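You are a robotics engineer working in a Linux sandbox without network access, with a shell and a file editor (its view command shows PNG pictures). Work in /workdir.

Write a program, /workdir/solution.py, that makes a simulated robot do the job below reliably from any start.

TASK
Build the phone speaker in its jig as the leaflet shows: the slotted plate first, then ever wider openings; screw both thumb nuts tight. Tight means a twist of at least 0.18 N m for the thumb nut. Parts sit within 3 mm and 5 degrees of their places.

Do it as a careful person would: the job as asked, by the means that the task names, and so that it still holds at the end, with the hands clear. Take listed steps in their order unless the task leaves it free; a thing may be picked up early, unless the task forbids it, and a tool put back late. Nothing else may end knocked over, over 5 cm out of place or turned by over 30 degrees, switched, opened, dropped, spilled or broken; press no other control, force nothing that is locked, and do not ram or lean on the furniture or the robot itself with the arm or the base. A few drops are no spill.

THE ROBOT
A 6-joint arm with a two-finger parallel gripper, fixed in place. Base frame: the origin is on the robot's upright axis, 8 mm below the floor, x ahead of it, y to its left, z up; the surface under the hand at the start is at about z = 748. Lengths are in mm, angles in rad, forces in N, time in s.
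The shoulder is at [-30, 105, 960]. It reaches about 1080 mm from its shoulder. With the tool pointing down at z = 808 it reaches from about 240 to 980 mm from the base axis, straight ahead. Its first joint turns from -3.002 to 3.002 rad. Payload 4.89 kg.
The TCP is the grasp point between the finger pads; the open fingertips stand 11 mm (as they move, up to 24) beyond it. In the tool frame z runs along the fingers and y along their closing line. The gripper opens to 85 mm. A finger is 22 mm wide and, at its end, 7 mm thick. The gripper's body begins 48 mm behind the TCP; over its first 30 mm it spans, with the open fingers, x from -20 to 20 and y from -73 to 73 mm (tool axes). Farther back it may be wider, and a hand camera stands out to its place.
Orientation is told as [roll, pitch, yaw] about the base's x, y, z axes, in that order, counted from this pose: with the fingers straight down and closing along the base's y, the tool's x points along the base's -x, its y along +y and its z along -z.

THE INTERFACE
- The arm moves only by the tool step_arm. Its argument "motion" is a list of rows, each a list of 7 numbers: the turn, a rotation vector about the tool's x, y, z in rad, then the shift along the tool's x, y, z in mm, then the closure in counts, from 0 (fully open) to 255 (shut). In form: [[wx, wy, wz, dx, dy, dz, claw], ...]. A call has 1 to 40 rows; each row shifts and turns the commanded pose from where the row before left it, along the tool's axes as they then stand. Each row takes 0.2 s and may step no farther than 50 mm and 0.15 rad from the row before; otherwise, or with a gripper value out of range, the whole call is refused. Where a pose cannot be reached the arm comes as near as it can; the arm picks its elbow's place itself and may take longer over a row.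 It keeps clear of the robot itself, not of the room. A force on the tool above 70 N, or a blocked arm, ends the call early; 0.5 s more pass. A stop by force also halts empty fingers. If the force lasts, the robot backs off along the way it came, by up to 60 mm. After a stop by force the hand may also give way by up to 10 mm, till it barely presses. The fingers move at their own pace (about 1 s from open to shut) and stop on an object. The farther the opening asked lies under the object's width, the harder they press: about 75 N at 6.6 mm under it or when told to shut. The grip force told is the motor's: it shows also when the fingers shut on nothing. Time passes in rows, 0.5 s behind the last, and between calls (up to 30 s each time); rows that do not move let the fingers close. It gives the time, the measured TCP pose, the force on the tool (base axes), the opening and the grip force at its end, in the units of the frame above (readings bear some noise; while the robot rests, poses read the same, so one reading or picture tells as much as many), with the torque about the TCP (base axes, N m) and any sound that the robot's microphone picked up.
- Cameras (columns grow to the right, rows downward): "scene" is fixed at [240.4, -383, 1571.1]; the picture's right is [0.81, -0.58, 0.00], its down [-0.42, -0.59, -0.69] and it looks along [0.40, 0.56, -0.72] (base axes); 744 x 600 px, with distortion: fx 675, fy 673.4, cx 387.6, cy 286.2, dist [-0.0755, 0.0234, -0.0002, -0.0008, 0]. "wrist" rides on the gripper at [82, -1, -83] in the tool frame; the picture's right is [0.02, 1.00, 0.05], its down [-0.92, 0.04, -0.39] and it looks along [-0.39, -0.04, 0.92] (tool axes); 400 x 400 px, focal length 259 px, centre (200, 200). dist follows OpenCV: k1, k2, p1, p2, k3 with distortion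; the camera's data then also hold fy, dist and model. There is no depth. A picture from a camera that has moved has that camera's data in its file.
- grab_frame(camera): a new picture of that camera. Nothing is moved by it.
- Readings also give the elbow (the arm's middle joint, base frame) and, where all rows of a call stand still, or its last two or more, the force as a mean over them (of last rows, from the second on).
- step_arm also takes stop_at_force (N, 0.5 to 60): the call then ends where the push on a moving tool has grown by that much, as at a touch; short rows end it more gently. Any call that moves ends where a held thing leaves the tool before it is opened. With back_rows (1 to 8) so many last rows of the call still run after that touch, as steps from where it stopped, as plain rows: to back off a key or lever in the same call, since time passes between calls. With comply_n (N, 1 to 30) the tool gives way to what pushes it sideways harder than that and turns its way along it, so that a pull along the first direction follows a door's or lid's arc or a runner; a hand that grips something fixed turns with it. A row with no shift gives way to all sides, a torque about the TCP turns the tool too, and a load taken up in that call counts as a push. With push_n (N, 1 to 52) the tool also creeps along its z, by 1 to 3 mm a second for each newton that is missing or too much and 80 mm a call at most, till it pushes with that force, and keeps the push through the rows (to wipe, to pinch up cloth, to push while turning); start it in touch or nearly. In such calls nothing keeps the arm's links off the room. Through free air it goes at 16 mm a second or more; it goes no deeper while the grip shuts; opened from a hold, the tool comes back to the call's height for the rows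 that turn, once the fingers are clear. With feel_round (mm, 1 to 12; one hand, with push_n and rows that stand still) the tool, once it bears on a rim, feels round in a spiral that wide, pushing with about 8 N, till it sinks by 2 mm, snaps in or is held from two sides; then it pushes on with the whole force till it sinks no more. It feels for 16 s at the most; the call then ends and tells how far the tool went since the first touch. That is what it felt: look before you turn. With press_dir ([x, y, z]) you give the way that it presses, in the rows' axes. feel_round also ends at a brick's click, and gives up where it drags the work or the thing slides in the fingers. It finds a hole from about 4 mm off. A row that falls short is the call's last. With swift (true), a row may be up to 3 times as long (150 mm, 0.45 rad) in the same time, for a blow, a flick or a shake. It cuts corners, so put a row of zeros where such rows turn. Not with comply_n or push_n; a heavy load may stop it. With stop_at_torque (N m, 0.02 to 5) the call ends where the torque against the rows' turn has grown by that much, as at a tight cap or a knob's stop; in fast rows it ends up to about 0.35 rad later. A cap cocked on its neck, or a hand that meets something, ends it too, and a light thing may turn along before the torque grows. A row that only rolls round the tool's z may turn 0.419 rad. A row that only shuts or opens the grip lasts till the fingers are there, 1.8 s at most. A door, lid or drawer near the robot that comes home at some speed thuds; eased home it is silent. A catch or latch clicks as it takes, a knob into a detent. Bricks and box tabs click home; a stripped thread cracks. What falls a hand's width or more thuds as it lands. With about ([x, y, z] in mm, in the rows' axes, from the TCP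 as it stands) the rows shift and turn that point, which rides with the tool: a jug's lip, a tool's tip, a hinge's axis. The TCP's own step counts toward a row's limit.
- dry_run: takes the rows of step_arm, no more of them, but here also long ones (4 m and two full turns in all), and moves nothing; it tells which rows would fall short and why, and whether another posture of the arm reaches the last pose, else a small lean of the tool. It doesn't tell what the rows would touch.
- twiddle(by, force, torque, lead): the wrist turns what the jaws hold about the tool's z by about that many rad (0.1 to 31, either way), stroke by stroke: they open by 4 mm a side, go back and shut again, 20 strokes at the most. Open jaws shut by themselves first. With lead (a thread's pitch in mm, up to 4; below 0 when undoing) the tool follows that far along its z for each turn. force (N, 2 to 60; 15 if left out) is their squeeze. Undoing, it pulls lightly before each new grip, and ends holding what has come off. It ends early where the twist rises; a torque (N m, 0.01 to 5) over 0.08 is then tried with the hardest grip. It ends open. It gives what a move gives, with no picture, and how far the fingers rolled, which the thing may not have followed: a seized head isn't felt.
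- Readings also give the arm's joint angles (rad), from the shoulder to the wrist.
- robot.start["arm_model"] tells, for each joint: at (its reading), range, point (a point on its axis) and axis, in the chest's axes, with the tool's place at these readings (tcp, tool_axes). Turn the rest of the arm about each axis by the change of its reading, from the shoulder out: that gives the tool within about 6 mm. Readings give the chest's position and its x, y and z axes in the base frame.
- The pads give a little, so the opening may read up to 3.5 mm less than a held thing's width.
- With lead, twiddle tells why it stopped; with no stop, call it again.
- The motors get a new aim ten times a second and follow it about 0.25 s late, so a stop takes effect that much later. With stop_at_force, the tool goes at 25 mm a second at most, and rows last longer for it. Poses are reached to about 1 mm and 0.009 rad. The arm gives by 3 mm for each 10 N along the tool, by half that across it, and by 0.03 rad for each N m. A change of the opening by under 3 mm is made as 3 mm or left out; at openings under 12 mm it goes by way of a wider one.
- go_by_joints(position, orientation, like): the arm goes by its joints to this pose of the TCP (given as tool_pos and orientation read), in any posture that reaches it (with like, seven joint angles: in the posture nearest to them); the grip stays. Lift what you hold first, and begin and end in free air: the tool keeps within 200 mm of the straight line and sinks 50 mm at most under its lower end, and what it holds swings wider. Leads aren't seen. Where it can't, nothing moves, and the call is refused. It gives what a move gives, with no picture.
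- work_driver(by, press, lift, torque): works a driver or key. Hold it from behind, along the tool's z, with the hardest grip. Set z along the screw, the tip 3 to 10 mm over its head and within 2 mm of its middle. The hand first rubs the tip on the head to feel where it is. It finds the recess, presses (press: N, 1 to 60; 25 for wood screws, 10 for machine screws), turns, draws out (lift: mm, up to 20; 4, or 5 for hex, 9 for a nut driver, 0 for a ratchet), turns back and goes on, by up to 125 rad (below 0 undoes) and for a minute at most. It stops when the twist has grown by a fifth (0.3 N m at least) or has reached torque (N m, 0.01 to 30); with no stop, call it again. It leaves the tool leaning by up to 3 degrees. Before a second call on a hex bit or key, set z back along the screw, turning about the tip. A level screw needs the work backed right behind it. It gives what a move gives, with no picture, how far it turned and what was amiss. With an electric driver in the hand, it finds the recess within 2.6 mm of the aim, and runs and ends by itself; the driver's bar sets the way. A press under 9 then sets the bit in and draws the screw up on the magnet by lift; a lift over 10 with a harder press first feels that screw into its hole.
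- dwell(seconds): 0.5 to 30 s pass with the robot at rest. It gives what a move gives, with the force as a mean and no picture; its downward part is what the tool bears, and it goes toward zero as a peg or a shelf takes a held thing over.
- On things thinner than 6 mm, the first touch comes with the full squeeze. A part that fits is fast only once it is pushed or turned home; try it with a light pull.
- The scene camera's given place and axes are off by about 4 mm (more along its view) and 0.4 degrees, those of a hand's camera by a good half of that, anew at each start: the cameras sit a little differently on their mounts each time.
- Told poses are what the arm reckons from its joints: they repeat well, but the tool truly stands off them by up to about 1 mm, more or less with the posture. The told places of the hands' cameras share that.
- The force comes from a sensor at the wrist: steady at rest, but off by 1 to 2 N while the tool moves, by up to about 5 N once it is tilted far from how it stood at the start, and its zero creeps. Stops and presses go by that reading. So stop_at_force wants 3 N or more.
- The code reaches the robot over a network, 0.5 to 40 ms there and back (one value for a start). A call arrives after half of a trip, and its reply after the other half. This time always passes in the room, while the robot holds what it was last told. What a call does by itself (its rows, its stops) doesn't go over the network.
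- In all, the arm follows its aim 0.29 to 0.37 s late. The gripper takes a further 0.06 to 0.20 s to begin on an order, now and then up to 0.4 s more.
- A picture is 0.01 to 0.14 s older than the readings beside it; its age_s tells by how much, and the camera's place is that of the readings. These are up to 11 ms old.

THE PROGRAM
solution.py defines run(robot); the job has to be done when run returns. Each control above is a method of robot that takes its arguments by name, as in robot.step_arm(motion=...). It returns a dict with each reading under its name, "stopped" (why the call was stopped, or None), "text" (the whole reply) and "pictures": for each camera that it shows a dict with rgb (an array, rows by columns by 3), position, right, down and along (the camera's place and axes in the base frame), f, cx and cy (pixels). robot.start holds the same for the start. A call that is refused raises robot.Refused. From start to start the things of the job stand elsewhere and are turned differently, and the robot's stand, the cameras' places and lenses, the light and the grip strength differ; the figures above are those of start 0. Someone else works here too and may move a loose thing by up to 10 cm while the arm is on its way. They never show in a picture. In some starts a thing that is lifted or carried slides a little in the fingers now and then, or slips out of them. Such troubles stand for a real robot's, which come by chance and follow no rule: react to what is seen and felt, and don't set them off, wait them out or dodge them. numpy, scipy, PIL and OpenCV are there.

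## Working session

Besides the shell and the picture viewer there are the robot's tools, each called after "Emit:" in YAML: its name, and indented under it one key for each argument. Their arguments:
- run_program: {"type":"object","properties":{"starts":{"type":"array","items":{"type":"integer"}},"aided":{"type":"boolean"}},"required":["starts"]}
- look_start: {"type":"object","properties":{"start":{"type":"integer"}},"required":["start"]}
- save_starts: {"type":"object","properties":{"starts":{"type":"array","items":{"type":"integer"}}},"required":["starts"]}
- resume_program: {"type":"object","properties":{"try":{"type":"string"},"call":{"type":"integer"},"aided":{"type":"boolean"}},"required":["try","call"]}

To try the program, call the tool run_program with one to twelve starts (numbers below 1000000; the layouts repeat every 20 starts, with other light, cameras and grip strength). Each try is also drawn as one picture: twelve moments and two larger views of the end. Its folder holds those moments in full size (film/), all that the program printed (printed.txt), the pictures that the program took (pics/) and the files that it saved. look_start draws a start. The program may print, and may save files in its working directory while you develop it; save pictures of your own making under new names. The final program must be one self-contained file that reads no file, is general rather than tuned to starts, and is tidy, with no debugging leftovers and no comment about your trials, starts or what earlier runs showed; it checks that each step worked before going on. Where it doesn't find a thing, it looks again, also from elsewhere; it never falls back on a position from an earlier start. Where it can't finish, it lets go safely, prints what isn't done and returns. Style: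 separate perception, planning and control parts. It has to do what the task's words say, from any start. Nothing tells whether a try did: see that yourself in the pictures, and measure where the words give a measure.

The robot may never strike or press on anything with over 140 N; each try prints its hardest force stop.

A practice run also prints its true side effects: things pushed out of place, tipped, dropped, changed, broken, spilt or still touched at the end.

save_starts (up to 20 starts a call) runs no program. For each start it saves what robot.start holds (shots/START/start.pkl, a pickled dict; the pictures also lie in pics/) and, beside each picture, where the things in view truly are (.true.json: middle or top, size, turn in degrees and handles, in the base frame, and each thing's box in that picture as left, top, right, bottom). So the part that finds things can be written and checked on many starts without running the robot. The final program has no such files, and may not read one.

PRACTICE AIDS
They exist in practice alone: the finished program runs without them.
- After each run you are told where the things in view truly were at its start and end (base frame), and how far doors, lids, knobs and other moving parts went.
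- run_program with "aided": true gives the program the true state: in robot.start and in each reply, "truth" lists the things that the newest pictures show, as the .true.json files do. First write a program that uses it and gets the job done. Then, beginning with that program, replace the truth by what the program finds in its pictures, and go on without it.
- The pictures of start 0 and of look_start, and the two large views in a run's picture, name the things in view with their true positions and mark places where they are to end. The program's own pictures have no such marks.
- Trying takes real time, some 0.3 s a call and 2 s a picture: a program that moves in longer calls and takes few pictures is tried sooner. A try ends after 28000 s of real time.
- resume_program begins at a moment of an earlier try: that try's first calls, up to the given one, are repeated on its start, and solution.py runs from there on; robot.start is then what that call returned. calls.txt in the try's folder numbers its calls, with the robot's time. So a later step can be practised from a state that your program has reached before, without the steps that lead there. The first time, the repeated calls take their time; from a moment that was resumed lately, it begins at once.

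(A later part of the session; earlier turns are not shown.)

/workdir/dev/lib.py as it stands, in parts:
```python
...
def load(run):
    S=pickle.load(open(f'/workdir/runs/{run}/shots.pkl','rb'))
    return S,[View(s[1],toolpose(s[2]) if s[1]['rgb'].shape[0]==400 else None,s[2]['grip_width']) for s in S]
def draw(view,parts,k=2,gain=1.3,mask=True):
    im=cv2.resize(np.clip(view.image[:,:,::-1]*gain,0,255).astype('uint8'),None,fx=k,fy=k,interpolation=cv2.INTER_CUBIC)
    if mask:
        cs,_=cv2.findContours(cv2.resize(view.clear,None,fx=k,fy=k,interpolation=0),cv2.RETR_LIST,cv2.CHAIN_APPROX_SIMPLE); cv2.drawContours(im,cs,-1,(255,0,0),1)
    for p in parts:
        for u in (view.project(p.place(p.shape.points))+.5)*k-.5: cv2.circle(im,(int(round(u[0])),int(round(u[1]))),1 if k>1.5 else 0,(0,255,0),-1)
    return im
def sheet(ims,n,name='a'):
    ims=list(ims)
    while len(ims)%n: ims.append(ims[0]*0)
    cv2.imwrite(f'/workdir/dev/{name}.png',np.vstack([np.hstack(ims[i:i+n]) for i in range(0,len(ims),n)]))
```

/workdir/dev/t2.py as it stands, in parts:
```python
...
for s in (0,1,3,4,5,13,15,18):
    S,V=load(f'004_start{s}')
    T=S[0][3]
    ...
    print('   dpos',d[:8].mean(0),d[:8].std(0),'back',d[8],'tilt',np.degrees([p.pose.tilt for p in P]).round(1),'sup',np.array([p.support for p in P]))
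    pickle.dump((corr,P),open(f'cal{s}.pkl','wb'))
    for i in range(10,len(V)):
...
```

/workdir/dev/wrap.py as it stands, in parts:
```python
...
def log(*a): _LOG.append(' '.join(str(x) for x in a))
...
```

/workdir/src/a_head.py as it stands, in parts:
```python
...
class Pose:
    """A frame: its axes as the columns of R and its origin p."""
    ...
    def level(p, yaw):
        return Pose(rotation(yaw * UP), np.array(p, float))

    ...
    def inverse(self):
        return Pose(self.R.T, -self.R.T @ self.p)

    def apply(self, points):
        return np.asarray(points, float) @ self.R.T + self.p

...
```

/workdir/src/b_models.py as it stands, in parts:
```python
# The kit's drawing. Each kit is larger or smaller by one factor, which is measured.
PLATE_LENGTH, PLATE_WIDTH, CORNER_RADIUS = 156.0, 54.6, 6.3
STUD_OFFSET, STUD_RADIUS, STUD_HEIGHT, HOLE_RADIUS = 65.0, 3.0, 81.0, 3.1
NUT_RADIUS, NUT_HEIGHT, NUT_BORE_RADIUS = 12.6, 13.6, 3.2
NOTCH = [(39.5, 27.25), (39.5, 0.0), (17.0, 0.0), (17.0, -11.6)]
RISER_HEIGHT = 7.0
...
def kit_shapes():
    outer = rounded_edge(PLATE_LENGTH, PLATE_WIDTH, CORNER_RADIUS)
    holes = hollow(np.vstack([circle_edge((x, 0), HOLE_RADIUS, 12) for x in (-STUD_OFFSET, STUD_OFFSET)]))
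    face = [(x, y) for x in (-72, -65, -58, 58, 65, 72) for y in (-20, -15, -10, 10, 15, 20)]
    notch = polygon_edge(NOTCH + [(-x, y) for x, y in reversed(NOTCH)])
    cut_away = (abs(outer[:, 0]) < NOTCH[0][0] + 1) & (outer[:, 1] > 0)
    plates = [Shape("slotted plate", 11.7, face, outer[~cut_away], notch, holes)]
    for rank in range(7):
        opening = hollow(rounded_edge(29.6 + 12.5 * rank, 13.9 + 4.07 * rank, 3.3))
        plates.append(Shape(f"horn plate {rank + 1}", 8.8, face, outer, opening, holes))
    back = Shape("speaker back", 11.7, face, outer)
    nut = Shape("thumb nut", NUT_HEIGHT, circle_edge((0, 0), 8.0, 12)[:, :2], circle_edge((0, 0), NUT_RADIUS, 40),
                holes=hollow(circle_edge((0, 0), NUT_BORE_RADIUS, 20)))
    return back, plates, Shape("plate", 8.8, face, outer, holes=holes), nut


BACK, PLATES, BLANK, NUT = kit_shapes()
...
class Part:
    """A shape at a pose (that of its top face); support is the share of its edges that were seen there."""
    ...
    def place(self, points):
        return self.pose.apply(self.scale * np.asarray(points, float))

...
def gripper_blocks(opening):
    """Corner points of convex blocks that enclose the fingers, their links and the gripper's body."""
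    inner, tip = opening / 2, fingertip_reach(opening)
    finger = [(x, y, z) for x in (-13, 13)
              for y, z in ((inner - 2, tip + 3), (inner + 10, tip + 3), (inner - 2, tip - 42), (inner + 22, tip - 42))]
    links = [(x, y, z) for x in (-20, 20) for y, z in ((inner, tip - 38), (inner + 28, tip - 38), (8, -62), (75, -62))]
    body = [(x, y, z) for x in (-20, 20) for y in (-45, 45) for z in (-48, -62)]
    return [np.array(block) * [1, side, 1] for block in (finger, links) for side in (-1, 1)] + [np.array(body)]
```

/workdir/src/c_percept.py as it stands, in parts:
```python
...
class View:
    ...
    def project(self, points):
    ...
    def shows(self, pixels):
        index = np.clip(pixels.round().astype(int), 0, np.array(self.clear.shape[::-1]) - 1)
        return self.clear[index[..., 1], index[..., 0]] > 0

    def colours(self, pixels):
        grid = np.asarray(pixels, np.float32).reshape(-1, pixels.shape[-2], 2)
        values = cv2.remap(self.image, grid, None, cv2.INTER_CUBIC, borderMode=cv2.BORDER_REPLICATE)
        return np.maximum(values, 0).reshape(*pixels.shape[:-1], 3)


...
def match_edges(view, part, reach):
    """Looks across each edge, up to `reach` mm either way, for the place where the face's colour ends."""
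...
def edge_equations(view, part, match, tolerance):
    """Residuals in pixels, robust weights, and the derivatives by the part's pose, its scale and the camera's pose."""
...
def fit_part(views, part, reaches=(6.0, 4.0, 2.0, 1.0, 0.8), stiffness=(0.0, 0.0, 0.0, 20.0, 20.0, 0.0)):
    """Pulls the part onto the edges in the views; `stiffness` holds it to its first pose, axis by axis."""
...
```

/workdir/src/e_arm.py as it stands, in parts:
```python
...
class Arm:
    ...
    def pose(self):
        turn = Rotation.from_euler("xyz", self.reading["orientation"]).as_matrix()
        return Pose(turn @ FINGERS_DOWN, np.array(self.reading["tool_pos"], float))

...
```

View /workdir/dev/a.png

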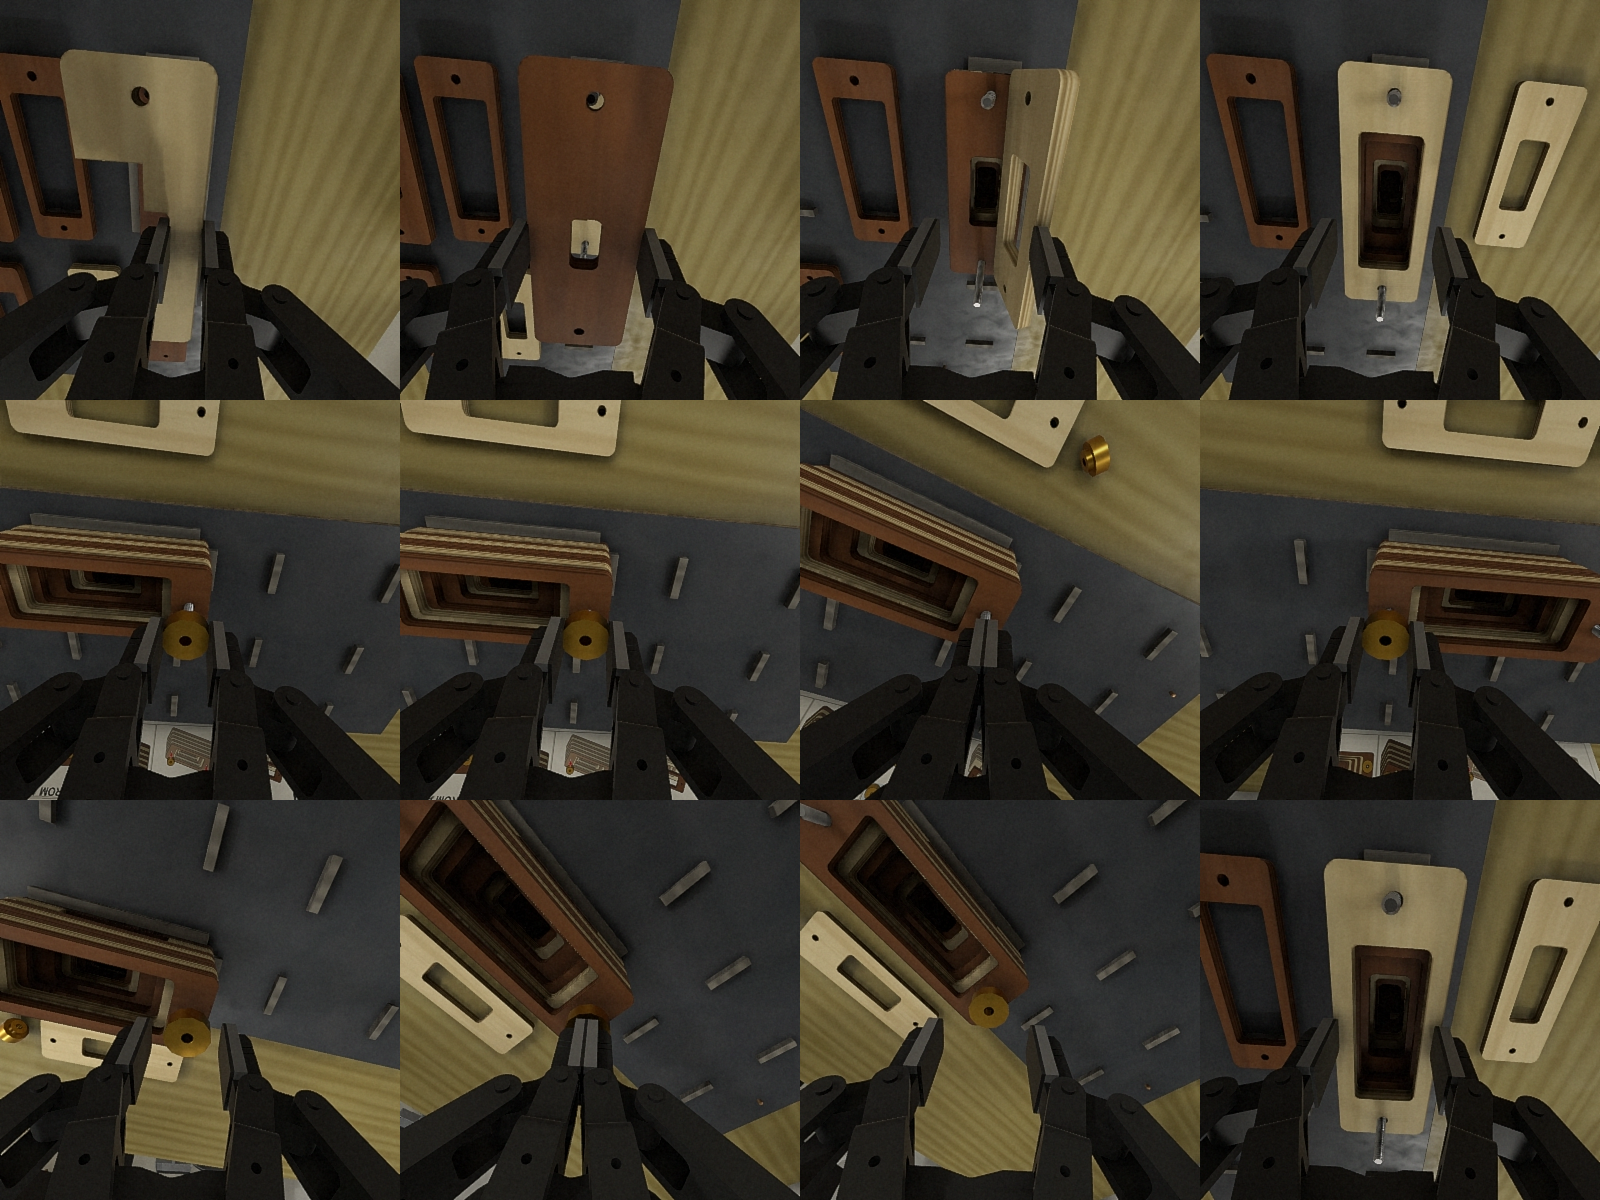

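```bash
cd /workdir; L=runs/005_start7/log.txt; grep -E 'in hand' $L | cut -c1-70 | paste - - | sed 's/ yaw[^\t]*//g'; grep -E '#(18[3-5]|187) ' $L | sed 's/ o\[[^]]*\]//' | cut -c1-420; cd dev; cat > a.py <<'E'
from lib import *
S,V=load('005_start7')
def crop(i,x,y,r=40,k=5): return cv2.resize(np.clip(S[i][1]['rgb'][y-r:y+r,x-r:x+r,::-1]*1.6,0,255).astype('uint8'),None,fx=k,fy=k,interpolation=cv2.INTER_CUBIC)
sheet([crop(47,296,55),crop(55,40,228),crop(46,186,235),crop(54,186,235),crop(15,196,100,25,8),crop(16,196,100,25,8),crop(36,196,100,25,8),crop(12,140,98,25,8)],4)
E
python3 a.py
```

```text
expected in hand [  0.03 -19.82  14.61] rv[ 0.13 -0.04]	in hand [  0.5  -19.99  14.85] rv[ 2.08 -0.77]
expected in hand [ 0.03 -0.69 13.14] rv[-0.18 -0.21]	in hand [ 0.1   0.5  13.22] rv[ 0.07 -0.3 ]
expected in hand [-0.04 -0.03 12.78] rv[ 0.23 -0.37]	in hand [ 0.01  0.32 12.87] rv[ 0.6  -0.57]
expected in hand [ 0.11  0.01 13.52] rv[0.33 0.19]	in hand [ 0.16  0.44 13.32] rv[0.5  0.04]
expected in hand [-0.19  0.   13.53] rv[-0.02  0.23]	in hand [ 1.33 -1.99 17.98] rv[ 9.41 -2.05]
expected in hand [ 0.3   0.27 13.13] rv[-0.3  0.1]	in hand [-0.02  0.48 13.4 ] rv[-0.37  0.22]
expected in hand [-0.38  0.32 13.6 ] rv[-0.03  0.02]	in hand [ 0.09 -0.19 14.13] rv[-0.1  -0.34]
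expected in hand [-0.05 -0.1  13.18] rv[0.17 0.19]	in hand [-0.19  0.19 13.43] rv[0.08 0.26]
expected in hand [-0.43  0.41 17.92] rv[ 0.   -0.11]	in hand [-1.76  0.37 19.83] rv[ 0.   -0.11]
expected in hand [ 0.21 -0.48 17.86] rv[ 0.23 -0.29]	in hand [-0.68  0.3  19.56] rv[ 0.23 -0.29]
  #183 t270.7 step3  p[602.0,89.5,889.0] F[-1.3,0.9,0.0] T[-0.12,-0.17,0.0] w55.6 g51.1 mean force: [-1.13,0.89,0.22]
  #184 t273.2 step18 {'stop_at_force': 12} p[602.2,89.4,878.0] F[-1.4,-0.1,0.6] T[-0.01,-0.19,0.0] w48.4 g0.0 stopped in row 12: the held thing left the tool; the commanded pose is now the measured one
  #185 t274.4 step3  p[602.3,89.4,878.0] F[-1.4,-0.4,0.8] T[0.05,-0.19,0.01] w51.1 g0.0 mean force: [-1.27,-0.3,0.83]
  #187 t293.5 step2 {'push_n': 10,'feel_round': 3} p[601.7,89.1,851.9] F[0.1,-0.9,10.0] T[0.0,0.04,-0.03] w49.6 g3.0 mean force: [-0.5,-0.37,7.75] | the tool went since the first touch: [-0.8,-0.1,0.7]
```

View /workdir/dev/a.png

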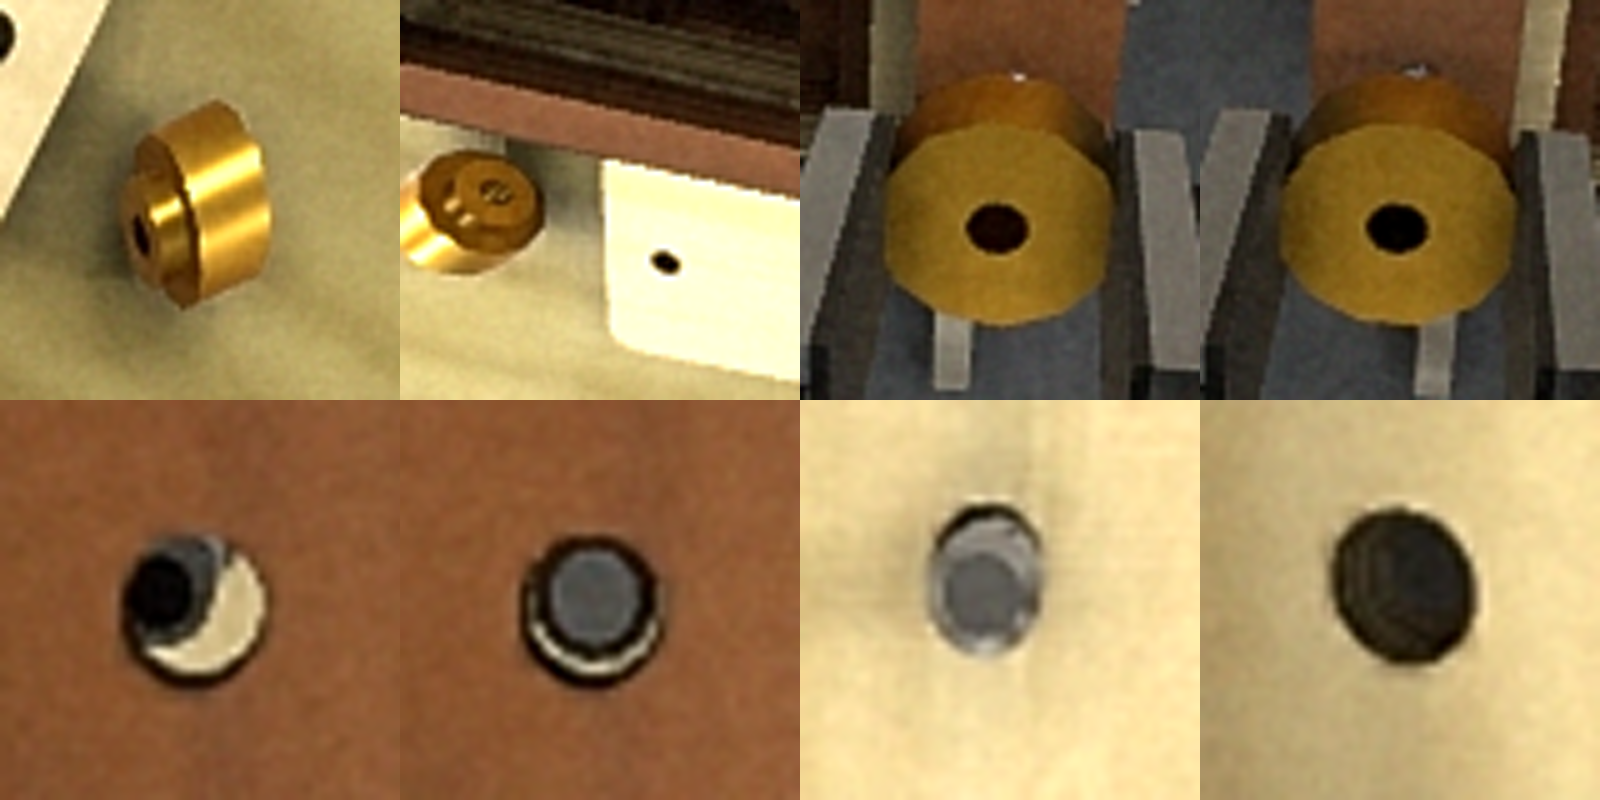

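```bash
cd /workdir; python3 - <<'E'
p='src/b_models.py'
s=open(p).read()
s=s.replace("156.0, 54.6, 6.3","160.0, 56.0, 6.3").replace("65.0, 3.0, 81.0, 3.1","67.0, 3.0, 82.0, 3.5").replace("12.6, 13.6, 3.2","12.8, 14.0, 3.3")
s=s.replace("[(39.5, 27.25), (39.5, 0.0), (17.0, 0.0), (17.0, -11.6)]","[(40.5, 28.0), (40.5, 0.0), (17.5, 0.0), (17.5, -12.0)]")
s=s.replace("29.6 + 12.5 * rank, 13.9 + 4.07 * rank, 3.3","30.0 + 13.0 * rank, 14.0 + 4.25 * rank, 3.0").replace("11.7","12.0").replace("8.8","9.0")
s=s.replace("(-72, -65, -58, 58, 65, 72)","(-74, -67, -60, 60, 67, 74)")
open(p,'w').write(s)
E
cd dev; cat > t3.py <<'E'
from lib import *
S,V=load('005_start7')
corr=Pose(p=np.array([-0.94,-0.11,2.28]))
for k,i in enumerate((11,15,19,23,None,31,35,40)):
    if i is None: continue
    v=V[i]; v.camera=v.told@corr; sh=PLATES[k]
    p=fit_part([v],Part(sh,v.tool@Pose(np.diag([1.,-1,-1]),np.array([0,-20*(k==0),13.5])),0.9973))
    m=match_edges(v,p,1.0); r,w,bp,_,_=edge_equations(v,p,m,1.0)
    g=(bp[:,:3]*(sh.normals[m.index]@p.pose.R.T)).sum(1)
    P,N,sec=sh.points[m.index],sh.normals[m.index],sh.section[m.index]
    f=lambda q: f"{-(r*g*w)[q].sum()/max((g*g*w)[q].sum(),1e-9):.2f}"
    o=sec==0;n=sec==1;h=sec==2
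    print(k,(v.tool.inverse()@p.pose).p,round(p.support,2),'out +x',f(o&(N[:,0]>.99)),'-x',f(o&(N[:,0]<-.99)),'y',f(o&(abs(N[:,1])>.99)),'c',f(o&(abs(N).max(1)<.99)),'| open near',f(n&(N[:,0]<-.99)),'far',f(n&(N[:,0]>.99)),'y',f(n&(N[:,1]>.99)),f(n&(N[:,1]<-.99)),'c',f(n&(abs(N).max(1)<.99)),'| hole',f(h&(P[:,0]>0)),'in',f(h&(P[:,0]>0)&(N[:,0]>.8)),'out',f(h&(P[:,0]>0)&(N[:,0]<-.8)),'farhole',f(h&(P[:,0]<0)&(N[:,0]<-.8)),f(h&(P[:,0]<0)&(N[:,0]>.8)))
    if k==0: print(f(n&(P[:,0]>40)),f(n&(P[:,0]==17.5)),f(n&(P[:,1]==0)),f(n&(P[:,1]==-12)))
    if k in(0,2,7): cv2.imwrite(f'k{k}.png',draw(v,[p])[80:740,80:620])
sheet([cv2.imread(f'k{k}.png') for k in (0,2,7)],3)
E
python3 t3.py
```

```text
0 [  0.65 -19.79  15.32] 0.83 out +x 0.00 -x -0.00 y 0.00 c 0.19 | open near -0.05 far -0.00 y -0.03 -0.00 c -0.00 | hole 0.10 in -0.07 out 0.28 farhole -0.00 -0.00
-0.05 -0.00 -0.03 -0.00
1 [ 0.35  0.78 12.89] 0.96 out +x -0.00 -x -0.00 y 0.00 c 0.07 | open near -0.20 far -0.57 y -0.00 -0.06 c -0.28 | hole 0.14 in 0.16 out 0.15 farhole 0.58 0.04
2 [ 0.24  0.28 12.37] 0.83 out +x -0.00 -x -0.00 y -0.00 c 0.06 | open near -0.53 far -0.50 y -0.62 -0.27 c -0.28 | hole 0.18 in 0.09 out 0.28 farhole 0.07 0.61
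3 [ 0.36  0.18 12.74] 0.93 out +x 0.02 -x -0.00 y -0.01 c 0.07 | open near -0.09 far -0.73 y -0.05 -0.41 c -0.02 | hole 0.15 in -0.11 out 0.28 farhole 0.28 0.59
5 [ 0.22  0.68 13.  ] 0.89 out +x -0.01 -x -0.00 y -0.01 c 0.01 | open near -0.37 far -0.25 y -0.31 -0.46 c -0.27 | hole 0.10 in 0.07 out 0.16 farhole 0.21 0.48
6 [ 0.29 -0.02 13.39] 0.8 out +x -0.01 -x -0.00 y -0.05 c 0.10 | open near -0.06 far -0.43 y -0.50 -0.33 c -0.20 | hole 0.14 in -0.06 out 0.36 farhole 0.10 0.54
7 [ 0.05  0.32 12.97] 0.88 out +x -0.00 -x -0.00 y -0.02 c 0.00 | open near -0.22 far -0.10 y -0.30 -0.51 c -0.13 | hole 0.13 in 0.07 out 0.20 farhole 0.14 0.67
```

View /workdir/dev/a.png

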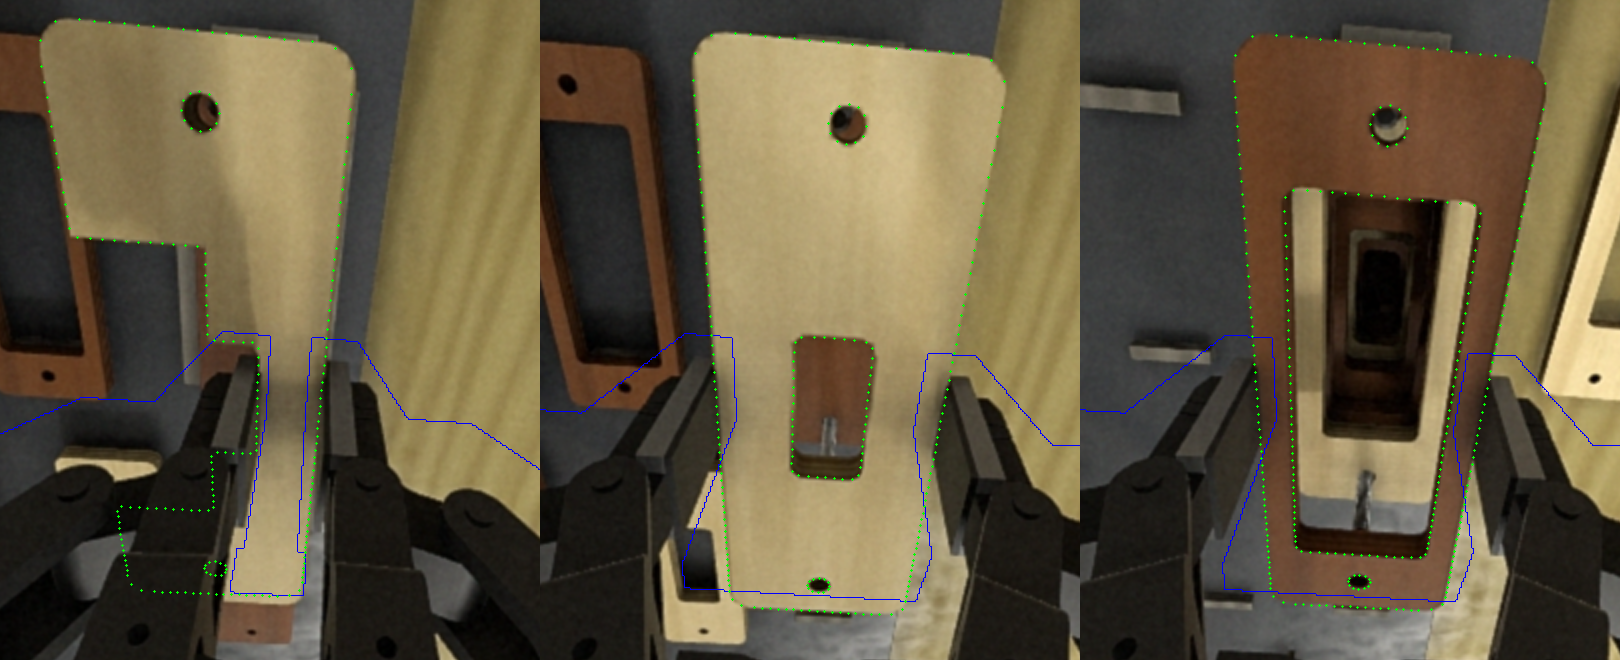

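```bash
cd /workdir; python3 - <<'E'
p='src/b_models.py'
s=open(p).read()
a=s.index("    finger = [(x, y, z)"); b=s.index("    return [np.array(block)")
s=s[:a]+'''    finger = [(x, y, z) for x in (-12, 12)
              for y, z in ((inner, tip + 1), (inner + 9, tip + 1), (inner, tip - 42), (inner + 20, tip - 42))]
    links = [(x, y, z) for x in (-18, 18) for y, z in ((inner + 2, tip - 38), (inner + 28, tip - 38), (8, -66), (75, -66))]
    body = [(x, y, z) for x in (-20, 20) for y in (-45, 45) for z in (-51, -66)]
'''+s[b:]
s=s.replace("30.0 + 13.0 * rank, 14.0 + 4.25 * rank, 3.0","30.5 + 12.9 * rank, 14.4 + 4.2 * rank, 3.0").replace("67.0, 3.0, 82.0, 3.5","66.8, 3.0, 82.0, 3.35").replace("56.0, 6.3","56.0, 6.0")
open(p,'w').write(s)
E
cd dev; cat > t4.py <<'E'
from lib import *
data=[]
S,V=load('005_start7')
for k,i in enumerate((11,15,19,23,None,31,35,40)):
    if i is None: continue
    v=V[i]; data.append((v,Part(PLATES[k],v.tool@Pose(np.diag([1.,-1,-1]),np.array([0,-20*(k==0),13.5])),1.0)))
    v=V[i-1]; data.append((v,Part(PLATES[k],v.tool@Pose(np.diag([1.,-1,-1]),np.array([0,-20*(k==0),43.5])),1.0)))
for s in (0,1,3,4,5,13,15,18):
    S,V=load(f'004_start{s}'); corr,P=pickle.load(open(f'cal{s}.pkl','rb'))
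    for v in V[10:]:
        k=np.argmin([np.linalg.norm(p.pose.p[:2]-v.tool.p[:2]) for p in P]); data.append((v,Part(PLATES[k],P[k].pose,P[k].scale*156/160)))
names=['W/2','corner','holex','holer','n1x','n2x','n1y','n2y','ic']+[f'L{k}' for k in range(1,8)]+[f'W{k}' for k in range(1,8)]+['crease']
A=np.eye(len(names))*1e-3;B=np.zeros(len(names))
for v,p in data:
    p=fit_part([v],p); sh=p.shape; k=PLATES.index(sh)
    m=match_edges(v,p,1.0); r,w,bp,_,_=edge_equations(v,p,m,0.6)
    P,N,sec=sh.points[m.index],sh.normals[m.index],sh.section[m.index]
    g=(bp[:,:3]*(N@p.pose.R.T)).sum(1); nx=abs(N[:,0])>.99; ny=abs(N[:,1])>.99
    J=np.zeros((len(r),len(names))); o=sec==0;n=sec==1;h=sec==2
    J[:,0]=o&ny; J[:,1]=(o&~nx&~ny)*-0.33; J[:,2]=h*N[:,0]*np.sign(P[:,0]); J[:,3]=-1.*h
    if k==0: J[:,4]=-1.*(n&nx&(abs(P[:,0])>30)); J[:,5]=-1.*(n&nx&(abs(P[:,0])<30)); J[:,6]=n&ny&(P[:,1]>-5); J[:,7]=n&ny&(P[:,1]<-5)
    else: J[:,8]=(n&~nx&~ny)*0.33; J[:,8+k]=-.5*(n&nx); J[:,15+k]=-.5*(n&ny)
    J*=g[:,None]; J[:,-1]=((N@p.pose.R.T)*(v.camera.p-p.place(P))).sum(1)>0
    H=np.linalg.solve((bp.T*w)@bp,(bp.T*w)); J=J-bp@(H@J); r=r-bp@(H@r)
    A+=(J.T*w)@J;B+=(J.T*w)@r
print(dict(zip(names,(-np.linalg.solve(A,B)).round(2).tolist())))
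E
python3 t4.py
```

```text
{'W/2': -0.07, 'corner': 0.43, 'holex': 0.07, 'holer': -0.1, 'n1x': 0.34, 'n2x': 0.19, 'n1y': 0.11, 'n2y': 0.15, 'ic': -0.12, 'L1': 0.31, 'L2': 0.65, 'L3': 0.69, 'L4': -0.0, 'L5': 0.58, 'L6': 0.48, 'L7': 0.55, 'W1': 0.13, 'W2': 0.36, 'W3': 0.4, 'W4': -0.0, 'W5': 0.38, 'W6': 0.36, 'W7': 0.44, 'crease': 0.12}
```

```bash
cd /workdir; python3 - <<'E'
p='src/b_models.py'
s=open(p).read()
s=s.replace("30.5 + 12.9 * rank, 14.4 + 4.2 * rank, 3.0","31.0 + 12.93 * rank, 14.7 + 4.22 * rank, 3.0").replace("66.8, 3.0, 82.0, 3.35","66.9, 3.0, 82.0, 3.25").replace("56.0, 6.0","55.9, 6.4").replace("(40.5, 28.0), (40.5, 0.0), (17.5, 0.0), (17.5, -12.0)","(40.9, 28.0), (40.9, 0.0), (17.7, 0.0), (17.7, -11.9)")
open(p,'w').write(s)
E
cd dev; cat > t5.py <<'E'
from lib import *
import re
L=open('../runs/005_start7/log.txt').read()
P=[]
for l in L.splitlines():
    m=re.search(r' p\[(.*?)\] o\[(.*?)\] F\[(.*?)\]',l)
    if m and 'stopped' not in l:
        p,o,F=[np.array(eval(g)) for g in m.groups()]
        if abs(F).max()<2 and (not P or np.linalg.norm(P[-1]-p)>.4): P.append(p)
P=np.array(P); print(len(P))
for Q in (P,P[np.linalg.norm(P[:,:2]-[602,88],axis=1)<25]):
    k=np.arange(0.3,2.2,0.0005); s=abs(np.exp(2j*np.pi*k[:,None]*Q[:,2]).mean(1)); print(len(Q),'z',k[s.argmax()],s.max())
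    k=np.arange(-1.6,1.6,0.001); Ex=np.exp(2j*np.pi*k[k>=0,None]*Q[:,0]);Ey=np.exp(2j*np.pi*k[:,None]*Q[:,1]); s=abs(Ex@Ey.T)/len(Q)
    KX,KY=np.meshgrid(k[k>=0],k,indexing='ij'); s[np.hypot(KX,KY)<0.6]=0
    for i in range(3):
        j=np.unravel_index(s.argmax(),s.shape); print(np.hypot(KX[j],KY[j]),np.degrees(np.arctan2(KY[j],KX[j])),s[j]); s[np.hypot(KX-KX[j],KY-KY[j])<.3]=0
S,V=load('005_start7')
jig=Pose.level([602.4,88.3,769],np.radians(-78.4))
ims=[]
for i in (42,50):
    v=V[i]; v.camera=v.told@Pose(p=np.array([-0.94,-0.11,2.28]))
    X,Y=np.meshgrid(np.arange(-380,380,.5),np.arange(250,-70,-.5)); uv=v.project(jig.apply(np.stack([X,Y,0*X],-1)))
    im=np.clip(v.colours(uv)[:,:,::-1]*1.7*v.shows(uv)[...,None],0,255).astype('uint8'); im[::20,::20]=255; im[::100]=(0,120,0); im[:,60::100]=(0,120,0); ims.append(im)
v=V[55]; v.camera=v.told@Pose(p=np.array([-0.94,-0.11,2.28]))
out=np.zeros_like(ims[0])
for i in (42,45,53,55):
    v=V[i]; v.camera=v.told@Pose(p=np.array([-0.94,-0.11,2.28])); uv=v.project(jig.apply(np.stack([X,Y,0*X],-1))); m=v.shows(uv)&((uv[...,1]<260)|(i==42))
    out[m]=np.clip(v.colours(uv)[:,:,::-1]*1.7,0,255).astype('uint8')[m]
out[::20,::20]=255; out[::100]=(0,120,0); out[:,60::100]=(0,120,0)
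sheet([out],1)
E
python3 t5.py
```

```text
120
120 z 0.3075 0.32978999572977535
0.7984290826366892 -76.08558820041257 0.35862976859332607
0.9263222981227248 60.7231107791942 0.342535489439337
0.7014021670907995 -5.6455674545378365 0.33927852178941564
51 z 0.3065 0.3797451429748225
0.7393409227143528 -83.78817797100591 0.4605680090784861
1.0207154353687609 -76.86233338758352 0.4199108170353776
0.600000833332512 89.90450712258094 0.4169340554209707
```

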